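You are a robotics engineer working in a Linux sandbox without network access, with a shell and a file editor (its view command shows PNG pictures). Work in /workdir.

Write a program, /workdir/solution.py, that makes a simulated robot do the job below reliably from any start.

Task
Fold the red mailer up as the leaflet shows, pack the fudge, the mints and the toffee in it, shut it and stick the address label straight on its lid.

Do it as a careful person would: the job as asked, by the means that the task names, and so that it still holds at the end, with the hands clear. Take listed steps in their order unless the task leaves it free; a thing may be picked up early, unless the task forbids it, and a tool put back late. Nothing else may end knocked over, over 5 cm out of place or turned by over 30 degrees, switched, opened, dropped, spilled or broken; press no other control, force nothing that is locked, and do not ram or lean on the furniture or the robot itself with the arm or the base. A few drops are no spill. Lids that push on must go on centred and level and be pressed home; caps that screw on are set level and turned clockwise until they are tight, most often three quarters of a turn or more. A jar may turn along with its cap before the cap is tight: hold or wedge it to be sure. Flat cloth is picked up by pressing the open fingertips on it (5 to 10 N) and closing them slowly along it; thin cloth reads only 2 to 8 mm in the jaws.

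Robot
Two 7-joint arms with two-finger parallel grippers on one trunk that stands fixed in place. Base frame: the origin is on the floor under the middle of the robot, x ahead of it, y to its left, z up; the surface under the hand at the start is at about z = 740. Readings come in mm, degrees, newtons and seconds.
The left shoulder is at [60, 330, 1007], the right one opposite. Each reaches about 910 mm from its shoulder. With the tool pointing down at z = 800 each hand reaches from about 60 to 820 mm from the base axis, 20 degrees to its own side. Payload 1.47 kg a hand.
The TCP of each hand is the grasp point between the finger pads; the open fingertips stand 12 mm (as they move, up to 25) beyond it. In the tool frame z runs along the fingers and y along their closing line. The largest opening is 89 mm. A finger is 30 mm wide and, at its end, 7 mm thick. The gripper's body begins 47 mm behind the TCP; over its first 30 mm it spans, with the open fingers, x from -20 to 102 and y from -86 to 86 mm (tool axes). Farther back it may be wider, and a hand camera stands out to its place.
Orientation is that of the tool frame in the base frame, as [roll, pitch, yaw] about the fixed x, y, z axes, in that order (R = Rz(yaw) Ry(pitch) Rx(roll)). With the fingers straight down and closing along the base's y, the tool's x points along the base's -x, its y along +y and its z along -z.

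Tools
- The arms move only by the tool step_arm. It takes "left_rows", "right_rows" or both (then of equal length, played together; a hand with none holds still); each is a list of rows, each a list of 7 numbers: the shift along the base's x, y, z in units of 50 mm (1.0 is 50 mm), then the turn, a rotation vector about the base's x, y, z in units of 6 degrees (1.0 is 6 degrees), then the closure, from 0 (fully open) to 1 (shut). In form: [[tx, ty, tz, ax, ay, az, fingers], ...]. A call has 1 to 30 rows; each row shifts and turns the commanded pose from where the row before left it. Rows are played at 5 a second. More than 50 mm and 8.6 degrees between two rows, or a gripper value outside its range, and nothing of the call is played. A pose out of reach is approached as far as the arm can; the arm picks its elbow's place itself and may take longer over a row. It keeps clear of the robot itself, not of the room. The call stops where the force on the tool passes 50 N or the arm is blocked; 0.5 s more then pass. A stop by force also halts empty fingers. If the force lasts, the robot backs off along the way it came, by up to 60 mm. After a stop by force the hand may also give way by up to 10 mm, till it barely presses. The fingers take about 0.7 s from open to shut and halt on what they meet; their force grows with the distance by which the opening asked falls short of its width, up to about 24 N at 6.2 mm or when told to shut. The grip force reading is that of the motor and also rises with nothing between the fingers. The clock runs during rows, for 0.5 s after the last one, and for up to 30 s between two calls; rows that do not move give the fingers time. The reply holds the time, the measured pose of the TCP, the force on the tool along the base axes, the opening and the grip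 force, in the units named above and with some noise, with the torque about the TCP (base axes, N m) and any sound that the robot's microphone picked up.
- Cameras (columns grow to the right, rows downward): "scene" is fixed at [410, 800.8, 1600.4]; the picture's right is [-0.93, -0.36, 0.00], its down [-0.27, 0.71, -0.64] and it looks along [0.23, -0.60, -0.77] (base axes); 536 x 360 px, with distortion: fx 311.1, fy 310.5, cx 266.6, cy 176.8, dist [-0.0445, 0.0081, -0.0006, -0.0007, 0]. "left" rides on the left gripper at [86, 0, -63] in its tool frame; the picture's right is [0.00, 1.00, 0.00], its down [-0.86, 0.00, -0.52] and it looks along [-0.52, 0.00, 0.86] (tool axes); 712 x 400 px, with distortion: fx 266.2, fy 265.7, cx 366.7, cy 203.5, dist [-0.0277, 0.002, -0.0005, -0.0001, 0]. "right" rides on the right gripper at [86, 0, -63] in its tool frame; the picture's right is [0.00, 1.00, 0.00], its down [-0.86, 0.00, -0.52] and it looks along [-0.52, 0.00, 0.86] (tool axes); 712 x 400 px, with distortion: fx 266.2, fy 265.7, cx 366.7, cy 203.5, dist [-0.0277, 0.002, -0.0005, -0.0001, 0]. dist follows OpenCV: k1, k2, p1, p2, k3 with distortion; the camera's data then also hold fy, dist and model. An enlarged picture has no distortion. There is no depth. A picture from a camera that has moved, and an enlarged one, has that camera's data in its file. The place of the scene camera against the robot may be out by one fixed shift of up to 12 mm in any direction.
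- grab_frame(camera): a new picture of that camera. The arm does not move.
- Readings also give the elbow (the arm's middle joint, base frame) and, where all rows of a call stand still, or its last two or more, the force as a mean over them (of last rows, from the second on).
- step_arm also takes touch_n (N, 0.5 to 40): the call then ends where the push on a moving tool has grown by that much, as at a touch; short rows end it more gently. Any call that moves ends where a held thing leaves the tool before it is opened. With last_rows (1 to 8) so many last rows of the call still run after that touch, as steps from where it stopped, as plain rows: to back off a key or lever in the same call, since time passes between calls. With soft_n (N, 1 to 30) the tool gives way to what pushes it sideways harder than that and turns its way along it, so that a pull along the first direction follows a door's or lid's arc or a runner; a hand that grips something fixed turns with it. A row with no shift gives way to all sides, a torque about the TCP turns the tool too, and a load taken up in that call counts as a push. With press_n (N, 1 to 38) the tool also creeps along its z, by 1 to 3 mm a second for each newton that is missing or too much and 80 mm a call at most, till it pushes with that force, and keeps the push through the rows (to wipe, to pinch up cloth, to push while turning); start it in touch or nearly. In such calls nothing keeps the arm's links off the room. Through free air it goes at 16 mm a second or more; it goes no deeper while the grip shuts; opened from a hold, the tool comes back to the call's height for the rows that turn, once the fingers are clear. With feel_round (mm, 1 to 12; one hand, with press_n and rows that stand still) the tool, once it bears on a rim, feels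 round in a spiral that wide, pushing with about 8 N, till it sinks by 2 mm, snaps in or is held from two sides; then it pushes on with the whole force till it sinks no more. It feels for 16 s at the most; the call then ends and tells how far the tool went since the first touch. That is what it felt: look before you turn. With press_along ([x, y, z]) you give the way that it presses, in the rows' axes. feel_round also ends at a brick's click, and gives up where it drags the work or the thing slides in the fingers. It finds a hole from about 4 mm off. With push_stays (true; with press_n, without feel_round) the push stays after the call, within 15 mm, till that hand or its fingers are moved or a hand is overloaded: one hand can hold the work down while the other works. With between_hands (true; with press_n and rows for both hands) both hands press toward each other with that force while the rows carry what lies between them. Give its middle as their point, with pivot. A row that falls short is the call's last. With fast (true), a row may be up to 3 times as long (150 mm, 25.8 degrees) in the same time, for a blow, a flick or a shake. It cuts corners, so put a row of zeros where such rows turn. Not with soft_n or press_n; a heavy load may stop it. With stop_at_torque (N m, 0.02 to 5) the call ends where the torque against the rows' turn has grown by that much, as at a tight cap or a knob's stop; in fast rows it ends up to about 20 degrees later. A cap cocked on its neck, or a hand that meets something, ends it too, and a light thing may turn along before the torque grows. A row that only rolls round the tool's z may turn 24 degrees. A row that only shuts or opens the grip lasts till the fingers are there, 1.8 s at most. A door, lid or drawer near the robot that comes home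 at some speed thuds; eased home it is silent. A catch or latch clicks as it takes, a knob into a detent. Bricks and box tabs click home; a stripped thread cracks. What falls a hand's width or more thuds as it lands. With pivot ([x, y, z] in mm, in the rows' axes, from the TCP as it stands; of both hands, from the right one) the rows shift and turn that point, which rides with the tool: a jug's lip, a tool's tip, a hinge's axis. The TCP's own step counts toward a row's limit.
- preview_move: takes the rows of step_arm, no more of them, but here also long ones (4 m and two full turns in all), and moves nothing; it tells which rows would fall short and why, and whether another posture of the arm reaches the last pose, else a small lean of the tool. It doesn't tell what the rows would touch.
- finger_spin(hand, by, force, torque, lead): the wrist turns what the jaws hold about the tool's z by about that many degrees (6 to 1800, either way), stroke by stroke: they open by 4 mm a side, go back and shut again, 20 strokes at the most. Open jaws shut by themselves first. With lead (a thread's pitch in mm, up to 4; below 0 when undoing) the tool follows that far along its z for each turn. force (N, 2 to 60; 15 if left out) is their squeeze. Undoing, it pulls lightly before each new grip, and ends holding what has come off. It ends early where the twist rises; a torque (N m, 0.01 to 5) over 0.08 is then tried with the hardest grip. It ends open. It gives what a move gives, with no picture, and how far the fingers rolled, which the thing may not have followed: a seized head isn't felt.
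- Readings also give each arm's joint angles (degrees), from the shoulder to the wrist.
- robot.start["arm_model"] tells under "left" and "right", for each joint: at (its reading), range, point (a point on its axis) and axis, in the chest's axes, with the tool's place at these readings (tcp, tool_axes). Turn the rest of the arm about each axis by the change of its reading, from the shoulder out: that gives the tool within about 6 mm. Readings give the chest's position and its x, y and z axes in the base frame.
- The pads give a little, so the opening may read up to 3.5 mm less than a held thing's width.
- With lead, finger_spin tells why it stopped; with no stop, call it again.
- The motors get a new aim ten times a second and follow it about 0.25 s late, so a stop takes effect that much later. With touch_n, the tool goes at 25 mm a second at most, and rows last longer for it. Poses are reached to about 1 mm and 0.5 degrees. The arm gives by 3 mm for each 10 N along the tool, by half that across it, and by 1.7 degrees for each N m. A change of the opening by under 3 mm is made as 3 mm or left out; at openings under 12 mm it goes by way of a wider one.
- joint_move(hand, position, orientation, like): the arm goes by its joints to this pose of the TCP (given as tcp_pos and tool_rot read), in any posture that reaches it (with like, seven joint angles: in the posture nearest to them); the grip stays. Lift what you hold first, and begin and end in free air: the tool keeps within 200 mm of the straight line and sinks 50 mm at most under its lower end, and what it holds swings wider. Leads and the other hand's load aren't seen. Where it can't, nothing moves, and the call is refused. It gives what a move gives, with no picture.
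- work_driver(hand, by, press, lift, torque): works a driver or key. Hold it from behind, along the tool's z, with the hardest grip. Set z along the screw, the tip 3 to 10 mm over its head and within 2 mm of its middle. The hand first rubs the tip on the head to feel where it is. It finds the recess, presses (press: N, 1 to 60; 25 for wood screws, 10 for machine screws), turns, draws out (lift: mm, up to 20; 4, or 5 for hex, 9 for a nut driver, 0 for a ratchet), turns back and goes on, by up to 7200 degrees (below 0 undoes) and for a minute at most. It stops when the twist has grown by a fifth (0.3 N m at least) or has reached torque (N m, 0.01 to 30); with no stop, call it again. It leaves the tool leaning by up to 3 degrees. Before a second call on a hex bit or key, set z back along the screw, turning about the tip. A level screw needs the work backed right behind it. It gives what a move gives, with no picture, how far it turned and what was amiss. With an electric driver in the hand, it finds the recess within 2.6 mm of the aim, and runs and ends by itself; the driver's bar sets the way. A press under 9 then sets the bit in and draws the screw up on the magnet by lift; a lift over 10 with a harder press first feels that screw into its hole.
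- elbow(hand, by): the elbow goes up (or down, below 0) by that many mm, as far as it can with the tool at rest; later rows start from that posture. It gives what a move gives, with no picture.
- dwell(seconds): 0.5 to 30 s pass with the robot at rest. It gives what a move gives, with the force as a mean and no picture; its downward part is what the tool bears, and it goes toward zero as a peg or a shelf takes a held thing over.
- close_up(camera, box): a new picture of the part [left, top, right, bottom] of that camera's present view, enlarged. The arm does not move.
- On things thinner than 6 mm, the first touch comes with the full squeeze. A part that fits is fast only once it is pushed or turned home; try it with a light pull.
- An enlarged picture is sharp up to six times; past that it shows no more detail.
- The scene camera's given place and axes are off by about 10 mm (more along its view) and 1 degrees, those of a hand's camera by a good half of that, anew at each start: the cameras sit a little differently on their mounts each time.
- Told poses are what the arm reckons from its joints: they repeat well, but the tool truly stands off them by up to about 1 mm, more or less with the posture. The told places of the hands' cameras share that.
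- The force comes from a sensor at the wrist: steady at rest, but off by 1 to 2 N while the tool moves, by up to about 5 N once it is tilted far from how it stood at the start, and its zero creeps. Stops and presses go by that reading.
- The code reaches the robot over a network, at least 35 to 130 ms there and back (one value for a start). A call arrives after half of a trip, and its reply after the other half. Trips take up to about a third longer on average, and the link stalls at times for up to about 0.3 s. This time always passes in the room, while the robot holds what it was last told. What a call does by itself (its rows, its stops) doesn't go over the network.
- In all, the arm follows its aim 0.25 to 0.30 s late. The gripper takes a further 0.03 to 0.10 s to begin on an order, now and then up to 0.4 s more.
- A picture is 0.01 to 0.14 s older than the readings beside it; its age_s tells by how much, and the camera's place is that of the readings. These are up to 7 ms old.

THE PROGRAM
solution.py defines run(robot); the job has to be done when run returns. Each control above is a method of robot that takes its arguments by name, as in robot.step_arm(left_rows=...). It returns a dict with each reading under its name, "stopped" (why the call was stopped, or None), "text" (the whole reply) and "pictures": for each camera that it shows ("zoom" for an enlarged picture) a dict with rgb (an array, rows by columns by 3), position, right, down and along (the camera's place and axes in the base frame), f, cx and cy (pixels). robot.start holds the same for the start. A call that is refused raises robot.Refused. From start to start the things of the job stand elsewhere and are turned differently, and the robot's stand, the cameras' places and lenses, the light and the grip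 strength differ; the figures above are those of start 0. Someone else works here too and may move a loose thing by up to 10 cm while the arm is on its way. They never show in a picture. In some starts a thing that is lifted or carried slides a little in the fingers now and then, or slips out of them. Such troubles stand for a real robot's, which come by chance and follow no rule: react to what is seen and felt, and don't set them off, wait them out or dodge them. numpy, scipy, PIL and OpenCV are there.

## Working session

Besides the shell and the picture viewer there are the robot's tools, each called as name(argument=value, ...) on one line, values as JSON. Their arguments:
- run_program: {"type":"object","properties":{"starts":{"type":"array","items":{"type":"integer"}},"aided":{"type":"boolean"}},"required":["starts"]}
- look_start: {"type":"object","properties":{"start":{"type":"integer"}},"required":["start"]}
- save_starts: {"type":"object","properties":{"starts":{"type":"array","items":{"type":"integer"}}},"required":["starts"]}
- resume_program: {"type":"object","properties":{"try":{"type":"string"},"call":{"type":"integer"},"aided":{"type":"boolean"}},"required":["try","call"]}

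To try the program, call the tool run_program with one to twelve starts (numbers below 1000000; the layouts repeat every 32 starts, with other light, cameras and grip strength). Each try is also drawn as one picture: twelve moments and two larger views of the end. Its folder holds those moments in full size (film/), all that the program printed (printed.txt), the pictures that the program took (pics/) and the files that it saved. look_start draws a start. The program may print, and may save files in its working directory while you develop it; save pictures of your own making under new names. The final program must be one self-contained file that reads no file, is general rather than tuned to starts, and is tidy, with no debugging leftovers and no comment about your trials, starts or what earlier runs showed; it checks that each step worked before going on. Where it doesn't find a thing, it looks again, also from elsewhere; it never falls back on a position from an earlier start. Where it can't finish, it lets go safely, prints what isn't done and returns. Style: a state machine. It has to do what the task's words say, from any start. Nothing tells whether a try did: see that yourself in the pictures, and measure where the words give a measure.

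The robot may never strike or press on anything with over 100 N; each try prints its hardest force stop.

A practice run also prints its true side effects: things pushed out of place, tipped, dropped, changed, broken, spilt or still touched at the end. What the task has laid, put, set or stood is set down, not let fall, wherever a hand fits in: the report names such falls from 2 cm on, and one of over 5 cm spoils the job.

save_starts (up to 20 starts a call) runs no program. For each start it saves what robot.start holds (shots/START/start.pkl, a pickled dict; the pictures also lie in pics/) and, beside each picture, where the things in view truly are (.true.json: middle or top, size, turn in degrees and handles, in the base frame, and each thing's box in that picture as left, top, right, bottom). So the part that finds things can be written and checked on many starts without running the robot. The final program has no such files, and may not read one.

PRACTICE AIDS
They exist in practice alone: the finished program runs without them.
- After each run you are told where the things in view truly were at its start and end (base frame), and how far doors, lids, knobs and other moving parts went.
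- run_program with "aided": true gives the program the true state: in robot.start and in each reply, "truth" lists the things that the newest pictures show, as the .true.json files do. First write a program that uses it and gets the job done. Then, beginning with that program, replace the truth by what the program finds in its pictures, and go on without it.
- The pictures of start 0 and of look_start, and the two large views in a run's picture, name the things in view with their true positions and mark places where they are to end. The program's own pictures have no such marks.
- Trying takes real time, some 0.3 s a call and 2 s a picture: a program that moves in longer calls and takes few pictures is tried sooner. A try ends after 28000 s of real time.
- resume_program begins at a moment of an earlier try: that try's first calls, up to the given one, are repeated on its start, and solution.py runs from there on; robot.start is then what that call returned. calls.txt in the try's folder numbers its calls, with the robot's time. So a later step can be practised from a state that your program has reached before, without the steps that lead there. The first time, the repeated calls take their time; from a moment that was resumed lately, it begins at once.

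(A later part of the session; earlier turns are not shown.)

```bash
cd /workdir && cat src/c_model.py src/e_paths.py && cat dev.py margins.py body.py data.py
```

```text
# ------------------------------------------------------------------ shapes of the things

CARD = 2.7
SWEETS = {"fudge": (90, 50, 19), "mints": (75, 48, 18), "toffee": (90, 48, 19)}
LABEL, LABEL_HEIGHT = (64, 92), 70.0

Face = namedtuple("Face", "rim skin")


def outline(corners, mirrored=True):
    """Points a few mm apart round a polygon; of a mirrored one only a half is given."""
    corners = np.array(corners + ([(-a, b) for a, b in corners[::-1]] if mirrored else []), float)
    return np.vstack([np.linspace(a, b, max(1, int(np.linalg.norm(b - a) / 6)), endpoint=False)
                      for a, b in zip(corners, np.roll(corners, -1, 0))])


# Each panel's outline is given along its crease and away from it.
OUTLINES = {
    "base": outline([(103.2, -59), (103.2, 59)]),
    "front": outline([(99.8, 0), (99.8, 57.8), (11.5, 57.8), (8, 51), (3, 47.8)]),
    "back": outline([(99.8, 0), (99.8, 58.3)]),
    "lid": outline([(91.5, 0), (91.5, 114.3)]),
    "flap": outline([(87, 0), (87, 33), (83, 43), (75, 49.5), (66, 51.5)]),
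    "ear": outline([(3, 0), (56, 0), (53.5, 31), (40, 54.7), (3, 54.7)], False),
    "wing": outline([(1.5, 0), (8, 16), (17, 26.5), (27.5, 35.3), (52, 48.7), (91, 48.7), (108, 0)], False),
    "outer": outline([(60, 0), (60, 58)]),
    "top": outline([(56.5, 0), (56.5, 6.8)]),
    "inner": outline([(55.8, 0), (53, 56.3)]),
}
CREASES = ["front", "back", "lid", "flap"] + [f"{hand} {part}" for hand in HANDS for part in (
    "front ear", "back ear", "wing", "outer", "top", "inner")]


def frame_of(state):
    return Frame(state["x"], state["y"], state["yaw"])


def mailer_faces(state):
    """The mailer's panels, for its place and the angles of its creases."""
    frame, faces = frame_of(state), []
    length, depth, up = frame.axes.T

    def panel(crease, kind, origin, along, away, normal):
        c, s = cosd(state.get(crease, 0)), sind(state.get(crease, 0))
        away, normal = c * away + s * normal, c * normal - s * away
        faces.append(Face(origin + OUTLINES[kind] @ [along, away], normal * CARD / 2))
        return origin, away, normal

    middle = frame.origin + up * CARD / 2
    panel("base", "base", middle, length, depth, up)
    front = panel("front", "front", middle - 59 * depth, length, -depth, up)
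    back = panel("back", "back", middle + 59 * depth, length, depth, up)
    lid = panel("lid", "lid", back[0] + 58.3 * back[1], length, *back[1:])
    panel("flap", "flap", lid[0] + 114.3 * lid[1], length, *lid[1:])
    for hand in HANDS:
        out = SIDE[hand] * length
        for part, kind, (origin, away, normal), half in (
                ("front ear", "ear", front, 99.8), ("back ear", "ear", back, 99.8), ("wing", "wing", lid, 91.5)):
            panel(f"{hand} {part}", kind, origin + half * out, away, out, normal)
        link = middle, out, up
        for kind, width in (("outer", 103.2), ("top", 58), ("inner", 6.8)):
            link = panel(f"{hand} {kind}", kind, link[0] + width * link[1], depth, *link[1:])
    return faces


def block_faces(state, size):
    """The faces of a block that stands on the table."""
    frame = frame_of(state)
    low = np.array([(-1, -1, 0), (1, -1, 0), (1, 1, 0), (-1, 1, 0)]) * size / 2
    high = low + [0, 0, size[2]]
    sides = [[low[k - 1], low[k], high[k], high[k - 1]] for k in range(4)]
    return [Face(frame.world(rim), np.zeros(3)) for rim in [high] + sides]


def label_faces(state):
    rim = outline([(LABEL[0] / 2, -LABEL[1] / 2), (LABEL[0] / 2, LABEL[1] / 2)])
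    return [Face(frame_of(state).world(np.c_[rim, np.full(len(rim), state["z"])]), np.zeros(3))]


# ------------------------------------------------------------------ hand paths, in the mailer's frame

WATCH = at(190, 0, 210, tool(0, 20), OPEN)
WATCH_HIGH = at(210, 0, 290, tool(0, 25), OPEN)
OVERHANG = -70.0
FINGER = np.array([[i * x, j * y, z] for x, y, z in [(15, 6.5, 0), (15, 6.5, -25), (9, 13, -8.5), (9, 13, -25)]
                   for i in (1, -1) for j in (1, -1)])


def against(point, normal, axes):
    """Shut fingers that just touch the card whose middle plane has this point and outward normal."""
    normal = np.array(normal, float)
    return Pose(point + normal * (CARD / 2 - (FINGER @ axes.T @ normal).min()), axes, 0.0)


def seesaw(edge, tilt):
    """Open fingers astride the table's edge; tilting them down on the overhang lifts the lid."""
    return swung(at(30, edge + 7, 0, tool(0), 86), np.array([0, edge, 0]), turn(x=tilt))


LIFTER = tool(90, 45)
UNDER_LID = [at(150, 215, 170, LIFTER), at(120, 222, 108, LIFTER), at(70, 222, 62, LIFTER)]
LID_ARC = [at(70, v, z, LIFTER) for v, z in
           ((196, 114), (156, 142), (108, 157), (68, 160), (34, 155), (8, 148), (-17, 138))]
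BESIDE_LID = at(175, 196, 114, LIFTER)
ON_SIDE_PANEL = [at(190, 0, 70, tool(-90, 25)), at(190, 0, 10, tool(-90, 25))]
ON_FLOOR = [at(u, v, z, tool(-90, 15, -10)) for u, v, z in ((60, -15, 90), (45, -5, 20), (45, 21, 11))]


def on_wall(end, angle, radius):
    """The point of the outer face of the front (end -1) or back (end 1) wall, folded by this angle."""
    return np.array([0, end * (59 + radius * cosd(angle) + 1.4 * sind(angle)),
                     1.4 + radius * sind(angle) - 1.4 * cosd(angle)])


def overfold(end, angle, radius=50):
    """Fingertips on a wall that is folded past upright; beyond 160 degrees they go straight down."""
    u, behind, camera = (40, 13.5, 90) if end > 0 else (45, 5, 0)
    tip = on_wall(end, min(angle, 160), radius) + [u, end * behind, 1 - 0.85 * max(0, angle - 160)]
    return Pose(tip, tool(camera), 0.0)


def overfold_angle(end, tip):
    """How far a wall is folded when the fingertips on it are here."""
    return 180 - math.degrees(math.atan2(tip[2] - 3.9, 59 - end * tip[1] + (13.5 if end > 0 else 5)))


BACK_WALL_DOWN = LID_ARC + [at(40, 47, 46, tool(90))]
BACK_WALL_FREE = [overfold(1, angle, 54) for angle in (150, 135, 120, 105)] + [
    at(u, v, z, tool(90)) for u, v, z in ((60, 110, 60), (120, 125, 130), (200, 110, 150))]


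def front_wall_up(lean=25):
    """A finger scoops the overhanging front wall up and pushes it past upright."""
    def finger(angle, radius, past, press, slope):
        along, ahead = np.array([0, -sind(slope), cosd(slope)]), np.array([0, cosd(slope), sind(slope)])
        return Pose(on_wall(-1, angle, radius) + [45, 0, 0] - past * along - (6.5 - press) * ahead,
                    tool(0, 0, -slope), 0.0)

    return ([at(75, -140, 70, tool(0, 0, -lean)), finger(0, 58, 15, -10, lean)]
            + [finger(angle, 58, 15, ramp(angle, [0, 4, 25, 45], [0, 3, 3, 0]), lean)
               for angle in (0, 4, 8, 12, 20, 30, 40, 50, 60)]
            + [finger(angle, ramp(angle, [65, 110], [43, 50]), 0, 0, ramp(angle, [65, 100], [lean, 0]))
               for angle in range(70, 131, 10)])


FRONT_WALL_FREE = [overfold(-1, angle) for angle in (150, 135, 120, 105, 90)] + [
    at(45, -90, 60, tool(0)), at(90, -90, 120, tool(0))]
ASTRIDE_FRONT = [at(80, -63, 110, tool(0, 20), 36), at(50, -61, 21, tool(0, 20), 36)]
GRIP_FRONT = at(50, -59, 20, tool(0, 20))
OFF_FRONT = [shifted(GRIP_FRONT, gap=30), shifted(GRIP_FRONT, 30, 0, 90, 30)]


def on_ear(end, angle):
    """Shut fingers behind the front (end -1) or back (end 1) ear, folded by this angle."""
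    if end > 0:
        axes = tool(-90, ramp(angle, [40, 90, 130, 170], [52, 32, 16, 8]),
                    ramp(angle, [20, 60, 100, 170], [0, -8, -15, -23]))
        radius, z = ramp(angle, [0, 60, 120], [42, 36, 34]), ramp(angle, [40, 110], [13, 15])
    else:
        axes, radius, z = tool(-90, ramp(angle, [60, 130], [20, 10])), 36, 12
    c, s = cosd(angle), sind(angle)
    return against([99.8 + radius * c, end * (60 - radius * s), z], [s, end * c, 0], axes)


def ear_fold(end):
    """The way to an ear, its fold far past square so that it stays square, and the way off it."""
    first, last = on_ear(end, -55 if end > 0 else -62), on_ear(end, 80)
    approach = [shifted(first, 80, 0, 90), shifted(first, 60, 0, 10)] if end > 0 else [shifted(first, 20, 0, 75)]
    return (approach + [first], [on_ear(end, angle) for angle in (*range(-30, 170, 15), 176)],
            [on_ear(end, angle) for angle in (160, 140, 120, 100, 80)]
            + [shifted(last, 25, 0, 10), shifted(last, 45, -30 if end > 0 else 0, 85)])


def wing_fold():
    """The same for a wing of the upright lid."""
    def on_wing(angle):
        return shifted(on_ear(1, angle), -8.3, -1, 105)

    first, last = on_wing(-35), on_wing(75)
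    return ([shifted(first, 70, -10, 10), shifted(first, 50), first],
            [on_wing(angle) for angle in (*range(-20, 170, 15), 176)],
            [on_wing(angle) for angle in (160, 140, 120, 100, 75)] + [shifted(last, 25), shifted(last, 80, -20, 20)])


SQUARE_BACK = [at(u, v, z, tool(-90, 30)) for u, v, z in
               ((190, 100, 135), (125, 100, 135), (125, 50, 135), (125, 95, 135), (190, 90, 135))]


def under_side(angle):
    """Shut fingers under the far end of a side panel that is raised by this angle."""
    c, s = cosd(angle), sind(angle)
    below = ramp(angle, [45, 90], [9, 12])
    return at(103.2 + 106 * c + below * s, -15, 1.4 + 106 * s - below * c, tool(-90, ramp(angle, [45, 90], [45, 8])))


def roll(u, z):
    """The inner finger's edge at u, z; the outer finger stays outside the wall."""
    return at(u + 31, -12, z, tool(-90, 0, -6), 62)


def astride_side(u, z, gap, v=22):
    return at(u, v, z, tool(-90, 0, -40), gap)


TO_SIDE = [shifted(under_side(10), 50, 0, 50), shifted(under_side(10), 35, 0, -1)]
UNDER_SIDE = [shifted(under_side(10), z=-1), under_side(15), under_side(25)]
SIDE_UP = [under_side(angle) for angle in (35, 45, 55, 65, 75, 85, 90)] + [roll(112, 106)]
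SIDE_OVER = [roll(u, z) for u, z in ((100, 105), (85, 101), (72, 92), (62, 80), (56, 66), (54, 45))] + [
    astride_side(86, 30, 62)]
SIDE_IN = [astride_side(90, 31, 45), astride_side(96, 32, 28), astride_side(99.8, 33, 15)]
OFF_SIDE = [astride_side(99.8, 30, 26), astride_side(99.8, 80, 26, -20), at(110, -40, 130, tool(-90, 0, -10), 26)]

PACKER = tool(-90, 0, -10)
ASTRIDE_FLAP = [at(35, 59, 255, tool(0, 20), 50), at(10, 59, 183, tool(0, 20), 50)]
BACKSTOP = [at(u, v, z, tool(90, 35, 25), 50) for u, v, z in ((190, 120, 110), (40, 110, 45), (0, 79, 36))]


def flap_crease(lid):
    return np.array([0, 59 - 114.3 * sind(lid), 59.7 + 114.3 * cosd(lid)])


def kink(lid, flap, down=2):
    """The pinched flap, turned about its crease."""
    rotation = turn(x=lid + flap)
    return Pose(flap_crease(lid) + rotation @ [10, 0, 9] - [0, 0, down], rotation @ tool(0, 20), 0.0)


def on_flap(lid, flap):
    """Shut fingers on the flap's edge and, once it points down, on its outer face."""
    angle = lid + flap
    along, normal = np.array([0, -sind(angle), cosd(angle)]), np.array([0, cosd(angle), sind(angle)])
    spot = 51.4 * along + [0, 4.4, -0.9] if angle < 90 else 32 * along + [0, -15, 1.1]
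    return Pose(flap_crease(lid) + CARD / 2 * normal + spot, tool(90, 10), 0.0)


def tuck(lid=0, flap=10):
    """The flap is creased and led behind the front wall; the finger backs off before it rises."""
    turns = [(lid, angle) for angle in (flap, 20, 30, 45, 60, 75, 88) if flap <= angle < 90 - lid] or [(lid, flap)]
    turns += [pair for pair in ((15, 92), (30, 95), (45, 100), (52, 108), (55, 116), (59, 119), (63, 120), (67, 121),
                                (71, 122), (73, 123)) if pair[0] > lid]
    way = [on_flap(*pair) for pair in turns]
    return [shifted(way[0], z=20)] + way + [shifted(way[-1], v=-21)]


OFF_FLAP = [shifted(tuck()[-1], v=-15), shifted(tuck()[-1], v=-15, z=70), at(0, -25, 135, tool(90, 10))]
ON_LID = [at(0, -30, 100, tool(90, 10)), at(0, -35, 52, tool(90, 10))]
LID_TOP, LABEL_SPOT = 59.5, 20.0
SMOOTHER = tool(-90, 25, 10)


def label_pick(lean):
    """In the label's frame: the open jaws go round its free end and shut so that it bends at its first fold."""
    axes = turn(x=lean) @ tool(0)
    fold = np.array([0, -15.3, LABEL_HEIGHT])
    pinch = fold + 15 * np.array([0, -cosd(45), sind(45)])
    return [at(0, -75, 130, axes, 26), at(0, -65, LABEL_HEIGHT + 0.5, axes, 26),
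            at(0, -33, LABEL_HEIGHT + 0.5, axes, 26), Pose(pinch, axes, 0.0)]


def label_lay(lean, u):
    """The hanging label meets the lid with its far end and is laid down towards the front."""
    return [at(u, v, LID_TOP + z, turn(x=lean) @ tool(0)) for v, z in
            ((-2, 90), (-2, 64), (-8, 52), (-17, 38), (-24, 24), (-28, 14))]


"""development helpers: assemble sources"""
import glob,sys
def core(*parts): return ''.join(open(f).read() for f in sorted(glob.glob('/workdir/src/*.py')) if not parts or f.split('/')[-1][0] in parts)
import dev,pickle,sys,time
exec(dev.core('a','b','c','e'))
st=pickle.load(open('shots/0/start.pkl','rb')); arm=Arm(st,RIGHT)
cat=lambda ls:[p for l in ls for p in l]
M={'watch':([WATCH],130),'watchH':([WATCH_HIGH],130),
 'seesaw':([shifted(seesaw(-70,0),z=60),seesaw(-70,0),seesaw(-70,21),seesaw(-70,0)],130),
 'lift':(UNDER_LID+LID_ARC[:5]+[LID_ARC[0],BESIDE_LID],130),'chainhold':(ON_SIDE_PANEL,130),
 'back':([BESIDE_LID]+BACK_WALL_DOWN+[overfold(1,170)]+BACK_WALL_FREE,130),'floor':(ON_FLOOR,265),
 'front25':(front_wall_up(25)+FRONT_WALL_FREE,130),'front15':(front_wall_up(15)+FRONT_WALL_FREE,130),
 'grip':(ASTRIDE_FRONT+[GRIP_FRONT],265),'ears':(cat(ear_fold(1))+cat(ear_fold(-1))+SQUARE_BACK,130),
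 'side':(TO_SIDE+UNDER_SIDE+SIDE_UP+SIDE_OVER+SIDE_IN+OFF_SIDE,130),
 'pack':([at(210,-25,90,PACKER),at(-37,3,90,PACKER),at(-37,3,5,PACKER)],130),'wing':(cat(wing_fold()),130),
 'kink':(ASTRIDE_FLAP+[kink(-6,36),kink(0,18)],265),'stop':(BACKSTOP,130),'tuck':(tuck()+OFF_FLAP+ON_LID,265),
 'lay45':(label_lay(45,20),150),'lay35':(label_lay(35,20),150),'smooth':([at(-20,28,100,SMOOTHER),at(-20,-30,60,SMOOTHER)],130)}
ys=(-150,-100,-50,0,50,100,150); xs=(350,400,450,500,550)
print('right hand; x',xs,'each y',ys)
for n,(poses,high) in M.items():
    if sys.argv[1:] and n not in sys.argv[1:]: continue
    row=[]
    for x in xs:
        r=[]
        for y in ys:
            P=Frame(x,y,-90).place(poses); home=home_pose(RIGHT,P[0])
            r.append('%3d'%max(-9,arm.margins(arm.postures(home),[home]+over(home,P[0],high)+P).max()))
        row.append(''.join(r))
    print(f'{n:9s}',' |'.join(row))
def run(robot):
    import pickle,time
    H=Hands(robot); T={}
    def look(*cams):
        for c in cams:
            r=robot.grab_frame(camera=c)
            for t in r.get('truth',[]): T[t['name']]=t
        if 'first' not in T: T['first']=1; print({k:(type(v).__name__ if k=='rgb' else v) for k,v in r['pictures'][c].items()})
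    views=[at(230,380,340,tool(-90,0,-10),OPEN),at(230,450,320,tool(180),OPEN),at(200,520,300,tool(90),OPEN)]
    H.bring({h:ROOM.place(views,SIDE[h]) for h in HANDS},250)
    for v in views:
        H.move({h:ROOM.place(v,SIDE[h]) for h in HANDS},wait=1); look(*HANDS)
    print(H.reading['clock'],H.joints(LEFT),H.joints(RIGHT))
    look('scene')
    t=T['red mailer']; box=Frame(*t['centre'][:2],t['yaw']); c=box.world([0,40,0])
    h=LEFT if c[1]>0 else RIGHT
    H.move({OTHER[h]:ROOM.place(at(380,420,300,tool(90),OPEN),SIDE[OTHER[h]])})
    d=wrap(-90-box.yaw); cam=180-d/2
    P=lambda k,z:Pose(c+[-50*k,0,z],tool(cam+d*k),OPEN)
    way=[P(k,3) for k in (0,.25,.5,.75,1)]
    H.bring({h:[P(0,60)]+way},100); H.move({h:P(0,7)}); H.press(h,15)
    z=H.aim[h].tip[2]-TABLE; print('z',z,H.force(h))
    H.move({h:[P(k,z) for k in (.25,.5,.75,1)]},step=10,twist=4,wait=2,press_n=15,press_along=[0,0,-1])
    print(H.reading['text'][-600:])
    H.move({h:H.by(h,z=60)})
    H.bring({k:ROOM.place(views[2:],SIDE[k]) for k in HANDS},200); H.move({h:H.aim[h]},wait=1); look(*HANDS)
    t=T['red mailer']; e=Frame(*t['centre'][:2],t['yaw'])
    print('RESULT',d,e.world([0,40,0])-c,e.yaw,H.reading['clock'])
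import json,glob,numpy as np
from PIL import Image
def pic(path):
    c=json.load(open(path.replace('.png','.json'))); c['rgb']=np.array(Image.open(path).convert('RGB'))
    for k in ('position','right','down','along','dist'):
        if k in c: c[k]=np.array(c[k],float)
    return c
def truth(s):
    T={}
    for f in glob.glob(f'/workdir/shots/{s%32}/pics/*.true.json'):
        for t in json.load(open(f))['things']: T[t['name']]=t
    return T
def survey(s,run=51):
    fs=[f for f in sorted(glob.glob(f'/workdir/runs/{run:03d}_start{s}/pics/*.png')) if 'scene' not in f]
    return [(f.split('_')[-1][:-4],pic(f)) for f in fs]
STARTS=[4,8,10,28,2,14,1,13,29,3,16,7]
```

```bash
cd /workdir && cat src/d_sight.py
```

```text
# ------------------------------------------------------------------ sight

# Ranges of hue, saturation and value.
COLOURS = {
    "red": ((-15, 13), (0.38, 1), (0.15, 1)),
    "fudge": ((14, 33), (0.3, 1), (0.15, 0.97)),
    "toffee": ((35, 58), (0.5, 1), (0.35, 1)),
    "mints": ((152, 200), (0.22, 1), (0.2, 1)),
    "table": ((66, 140), (0.11, 0.55), (0.1, 1)),
    "white": ((-90, 270), (0, 0.17), (0.45, 1)),
    "dark": ((-90, 270), (0, 0.4), (0, 0.33)),
    "sunlit": ((56, 140), (0, 0.55), (0.9, 1)),
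}
REDNESS, WHITENESS = (1, -1, 0), (0, 0, 1)


class View:
    """A picture of a hand's camera. `mount` corrects the camera's told place (mm) and axes (degrees)."""

    def __init__(self, picture, mount):
        self.picture, self.mount = picture, mount
        self.rgb = np.asarray(picture["rgb"], np.float32)
        self.hsv = cv2.cvtColor(cv2.GaussianBlur(self.rgb, (3, 3), 0.6) / 255, cv2.COLOR_RGB2HSV)
        self.hsv[..., 0] = (self.hsv[..., 0] + 90) % 360 - 90
        self.told = np.array([picture[axis] for axis in ("right", "down", "along")], float).T

    def position(self):
        return np.asarray(self.picture["position"], float) + self.told @ self.mount[:3]

    def project(self, points):
        picture = self.picture
        rays = (points - self.position()) @ (self.told @ turn(*self.mount[3:]))
        x, y = np.clip(np.moveaxis(rays[..., :2] / np.maximum(rays[..., 2:], 1), -1, 0), -2.2, 2.2)
        k1, k2, p1, p2, k3 = picture.get("dist", np.zeros(5))
        r2 = x * x + y * y
        scale = 1 + r2 * (k1 + r2 * (k2 + r2 * k3))
        return np.stack([picture["cx"] + picture["f"] * (x * scale + 2 * p1 * x * y + p2 * (r2 + 2 * x * x)),
                         picture["cy"] + picture.get("fy", picture["f"])
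                         * (y * scale + p1 * (r2 + 2 * y * y) + 2 * p2 * x * y)], -1)

    def mask(self, colour):
        low, high = np.array(COLOURS[colour], float).T
        return cv2.inRange(self.hsv, low, high * 1.001).astype(np.float32) / 255

    def rims(self, faces):
        """The rim of each face in the picture, on the side of the card that the camera sees."""
        position = self.position()
        rims = [face.rim + face.skin * np.sign(face.skin @ (position - face.rim[0])) for face in faces]
        return np.split(self.project(np.vstack(rims)), np.cumsum([len(rim) for rim in rims])[:-1])

    def silhouette(self, rims):
        image = np.zeros(self.rgb.shape[:2], np.uint8)
        for rim in rims:
            cv2.fillPoly(image, [np.int32(rim * 16)], 1, shift=4)
        return image

    def edges(self, faces, colour, tint, reach):
        """Points of the shape's silhouette, their outward normals and the picture's edge next to each."""
        rims = self.rims(faces)
        inside, pixels = self.silhouette(rims).astype(np.float32), np.vstack(rims)
        tangents = np.vstack([np.roll(rim, -1, 0) - np.roll(rim, 1, 0) for rim in rims])
        normals = tangents[:, ::-1] * [1, -1] / np.maximum(np.linalg.norm(tangents, axis=1), 1e-6)[:, None]
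        sides = sample(inside, pixels[:, None] + normals[:, None] * np.array([-3, -1.5, 1.5, 3])[:, None], np.nan)
        outward = sides @ [1, 1, -1, -1]
        chosen = np.flatnonzero(np.abs(outward) > 1.6)
        if not len(chosen):
            return chosen, normals[:0], pixels[:0], np.zeros(0, bool)
        pixels, normals = pixels[chosen], normals[chosen] * np.sign(outward[chosen])[:, None]
        steps = np.arange(-reach - 2, reach + 2.1, 0.5)
        lines = pixels[:, None] + normals[:, None] * steps[:, None]
        level = sample(self.rgb @ np.float32(tint), lines, np.nan)
        within = sample(self.mask(colour), lines)
        drop = np.nan_to_num(level[:, 2:-6] + level[:, 3:-5] - level[:, 5:-3] - level[:, 6:-2])
        steps = steps[4:-4]
        best = (drop * (within[:, :-8] - within[:, 8:] > 0.5) / (1 + (steps / reach) ** 2)).argmax(1)
        near = np.maximum(drop, 0) ** 2 * (np.abs(steps - steps[best, None]) < 1.1)
        found = (drop[np.arange(len(best)), best] > 25) & (best > 0) & (best < len(steps) - 1)
        return chosen, normals, pixels + normals * (near @ steps / (near.sum(1) + 1e-9))[:, None], found


def sample(image, pixels, beyond=0.0):
    return cv2.remap(image, pixels.astype(np.float32), None, cv2.INTER_LINEAR, borderValue=beyond)


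def fit_edges(views, faces_of, state, spreads, colour="red", tint=REDNESS, reaches=(10, 6, 4, 3, 3)):
    """Adjust the named values of a state, each known to about its spread, till the shape's silhouette lies on
    the edges in the views. Also tells how much of the silhouette was met, and how well each value is known."""
    names, spread = list(spreads), np.array(list(spreads.values()), float)
    start = np.array([state[name] for name in names], float)
    values = start.copy()

    def misses(trial):
        faces = faces_of({**state, **dict(zip(names, trial))})
        return np.concatenate([((np.vstack(view.rims(faces))[chosen] - edge) * normals).sum(1)[found]
                               for view, (chosen, normals, edge, found) in zip(views, edges)])

    for reach in reaches:
        edges = [view.edges(faces_of({**state, **dict(zip(names, values))}), colour, tint, reach) for view in views]
        miss = misses(values)
        slopes = np.array([misses(values + 0.05 * unit) - miss for unit in np.eye(len(names))]).T / 0.05
        change = np.zeros(len(names))
        for _ in range(5):
            weighted = slopes.T / (1 + ((miss + slopes @ change) / (0.25 * reach)) ** 2)
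            normal = weighted @ slopes + np.diag(4 / spread ** 2)
            change = -np.linalg.solve(normal, weighted @ miss + 4 * (values - start) / spread ** 2)
        values += change
    met = np.sum(np.abs(misses(values)) < 1.5) / max(30, sum(len(edge[0]) for edge in edges))
    doubt = dict(zip(names, 2 * np.sqrt(np.diag(np.linalg.inv(normal)))))
    return {**state, **dict(zip(names, values))}, met, doubt


class Match:
    """Tells how well a shape covers what has its colour in some views while it leaves the table free."""

    def __init__(self, views, faces_of, colour, against=("table",)):
        self.views, self.faces_of = views, faces_of
        self.weights = [1.15 * view.mask(colour) - 0.15 - 0.85 * sum(view.mask(other) for other in against)
                        for view in views]

    def __call__(self, state):
        faces = self.faces_of(state)
        return sum(cv2.sumElems(cv2.multiply(weight, view.silhouette(view.rims(faces)), dtype=cv2.CV_32F))[0]
                   for view, weight in zip(self.views, self.weights))

    def share(self, state):
        """The score for each pixel of the shape that is in view, 1 at best."""
        faces = self.faces_of(state)
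        return self(state) / max(150, sum(int(view.silhouette(view.rims(faces)).sum()) for view in self.views))

    def climb(self, state, steps, halvings=3):
        """Step the named values up and down, ever more finely, as long as the score grows."""
        best = self(state)
        for scale in 0.5 ** np.arange(halvings + 1):
            for _ in range(12):
                before = best
                for name, step in steps.items():
                    for trial in ({**state, name: state[name] + sign * step * scale} for sign in (1, -1)):
                        score = self(trial)
                        if score > best:
                            state, best = trial, score
                            break
                if best == before:
                    break
        return state


CELL = 4.0
GRID = np.stack(np.meshgrid(np.arange(180, 1080, CELL), np.arange(-720, 720, CELL), indexing="ij"), -1)


def from_above(views, colours, height=0.0):
    """For each view, a map of where it shows these colours at this height; NaN where it doesn't see."""
    points = np.dstack([GRID, np.full(GRID.shape[:2], TABLE + height)])
    return np.array([sample(sum(view.mask(colour) for colour in colours), view.project(points), np.nan)
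                     for view in views])


def agreed(maps):
    """The share of the views of each cell that show the colour there."""
    return np.nansum(maps, 0) / np.maximum(1, np.isfinite(maps).sum(0))


def blobs(mask):
    """The points of each patch of a map, the largest first."""
    count, labels = cv2.connectedComponents(cv2.morphologyEx(np.uint8(mask), cv2.MORPH_OPEN, np.ones((2, 2))))
    return sorted((GRID[labels == k] for k in range(1, count)), key=len, reverse=True)


def find_blank(views):
    """The flat mailer, from the largest red patch on the table."""
    patches = blobs(agreed(from_above(views, ["red"], CARD)) > 0.45)
    if not patches or len(patches[0]) * CELL ** 2 < 50000:
        return None
    match, flat = Match(views, mailer_faces, "red"), dict.fromkeys(CREASES, 0.0)

    def turned(yaw):
        x, y, _ = Frame(*patches[0].mean(0), yaw).world([0, -62, 0])
        return {**flat, "x": x, "y": y, "yaw": yaw}

    return match.climb(max(map(turned, range(-180, 180, 10)), key=match), {"x": 12, "y": 12, "yaw": 4}, 2)


def calibrate(views, mounts, blank):
    """Find how the cameras truly sit on the hands, from views of the flat mailer from several sides."""
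    names = [(hand, k) for hand in HANDS for k in range(6)]

    def faces_of(state):
        for hand, k in names:
            mounts[hand][k] = state[hand, k]
        return mailer_faces(state)

    state = {**blank, **{(hand, k): mounts[hand][k] for hand, k in names}}
    spreads = {"x": 20, "y": 20, "yaw": 5, **{(hand, k): 8 if k < 3 else 1 for hand, k in names}}
    state, met, _ = fit_edges(views, faces_of, state, spreads, reaches=(16, 12, 8, 5, 3, 3, 2))
    faces_of(state)
    return {name: state[name] for name in blank}, met


def find_table_edge(views):
    """The table's near edge as x = a + b y, from views that look back over it."""
    top = agreed(from_above(views, ["table", "sunlit", "red"])).clip(0, 1)
    columns = np.abs(GRID[0, :, 1]) < 330
    rise = np.maximum(0, top[3:] + top[2:-1] - top[1:-2] - top[:-3])[:100, columns]
    xs, ys = GRID[1:101, 0, 0] + CELL / 2, GRID[0, columns, 1]
    lines = np.stack(np.meshgrid(np.arange(xs[0], xs[-1]), np.arange(-0.15, 0.15, 0.004)), -1).reshape(-1, 2)
    rows = (lines[:, :1] + lines[:, 1:] * ys - xs[0]) / CELL
    cells = np.dstack([np.broadcast_to(np.arange(len(ys)), rows.shape), rows])
    scores = sample(rise.astype(np.float32), cells).mean(1)
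    return lines[scores.argmax()] if scores.max() > 0.4 else None


def on_table(edge):
    return (GRID[..., 0] > edge[0] + edge[1] * GRID[..., 1] + 5) & (np.abs(GRID[..., 1]) < 650)


def fit_sweet(views, name, guesses):
    """The best of the guesses at a sweet's place, refined; None if no sweet is to be seen there."""
    match = Match(views, lambda state: block_faces(state, SWEETS[name]), name)
    if not guesses:
        return None
    state = max(({**guess, "yaw": guess["yaw"] + yaw} for guess in guesses for yaw in range(0, 180, 20)), key=match)
    state = match.climb(state, {"x": 6, "y": 6, "yaw": 8})
    return state if match.share(state) > 0.2 else None


def find_sweet(views, name, where):
    """A sweet, from the patches of its colour in the given part of the table."""
    shown = agreed(from_above(views, [name], SWEETS[name][2] - 4))
    patches = [patch for patch in blobs((shown > 0.3) & where)[:3] if len(patch) * CELL ** 2 > 600]
    return fit_sweet(views, name, [dict(zip("xy", patch.mean(0)), yaw=0) for patch in patches])


def fit_label(views, guess):
    """The label near the guess, with its v pointing away from the robot; None if it isn't there."""
    match = Match(views, label_faces, "white", against=("table", "dark"))
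    match.weights = [cv2.morphologyEx(weight, cv2.MORPH_CLOSE, np.ones((5, 5))) for weight in match.weights]
    state = max(({**guess, "yaw": guess["yaw"] + yaw} for yaw in range(0, 180, 20)), key=match)
    state = match.climb(state, {"x": 8, "y": 8, "yaw": 8}, 2)
    state, met, _ = fit_edges(views, label_faces, state, {"x": 8, "y": 8, "yaw": 8, "z": 2}, "white", WHITENESS,
                              (5, 3, 3))
    state["yaw"] = wrap(state["yaw"] + 90, 180) - 90
    return state if met > 0.35 and match.share(state) > 0.5 else None


def find_label(views, where):
    """The label, which lies on a dark stand."""
    white = agreed(from_above(views, ["white"], LABEL_HEIGHT))
    dark = agreed(from_above(views, ["dark"], 20)) * where
    score = (cv2.blur(white, (15, 15)) - cv2.blur(white, (41, 41))) * np.minimum(0.15, cv2.blur(dark, (31, 31)))
    x, y = GRID.reshape(-1, 2)[(score * where).argmax()]
    return fit_label(views, {"x": x, "y": y, "z": LABEL_HEIGHT, "yaw": -90})


def find_clutter(views):
    """A map of the places where no view shows the table itself or the mailer."""
    free = np.nan_to_num(from_above(views, ["table", "sunlit"])).max(0) > 0.5
    free |= agreed(from_above(views, ["red"], CARD)) > 0.7
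    return cv2.morphologyEx(np.uint8(~free), cv2.MORPH_OPEN, np.ones((5, 5))) > 0
```

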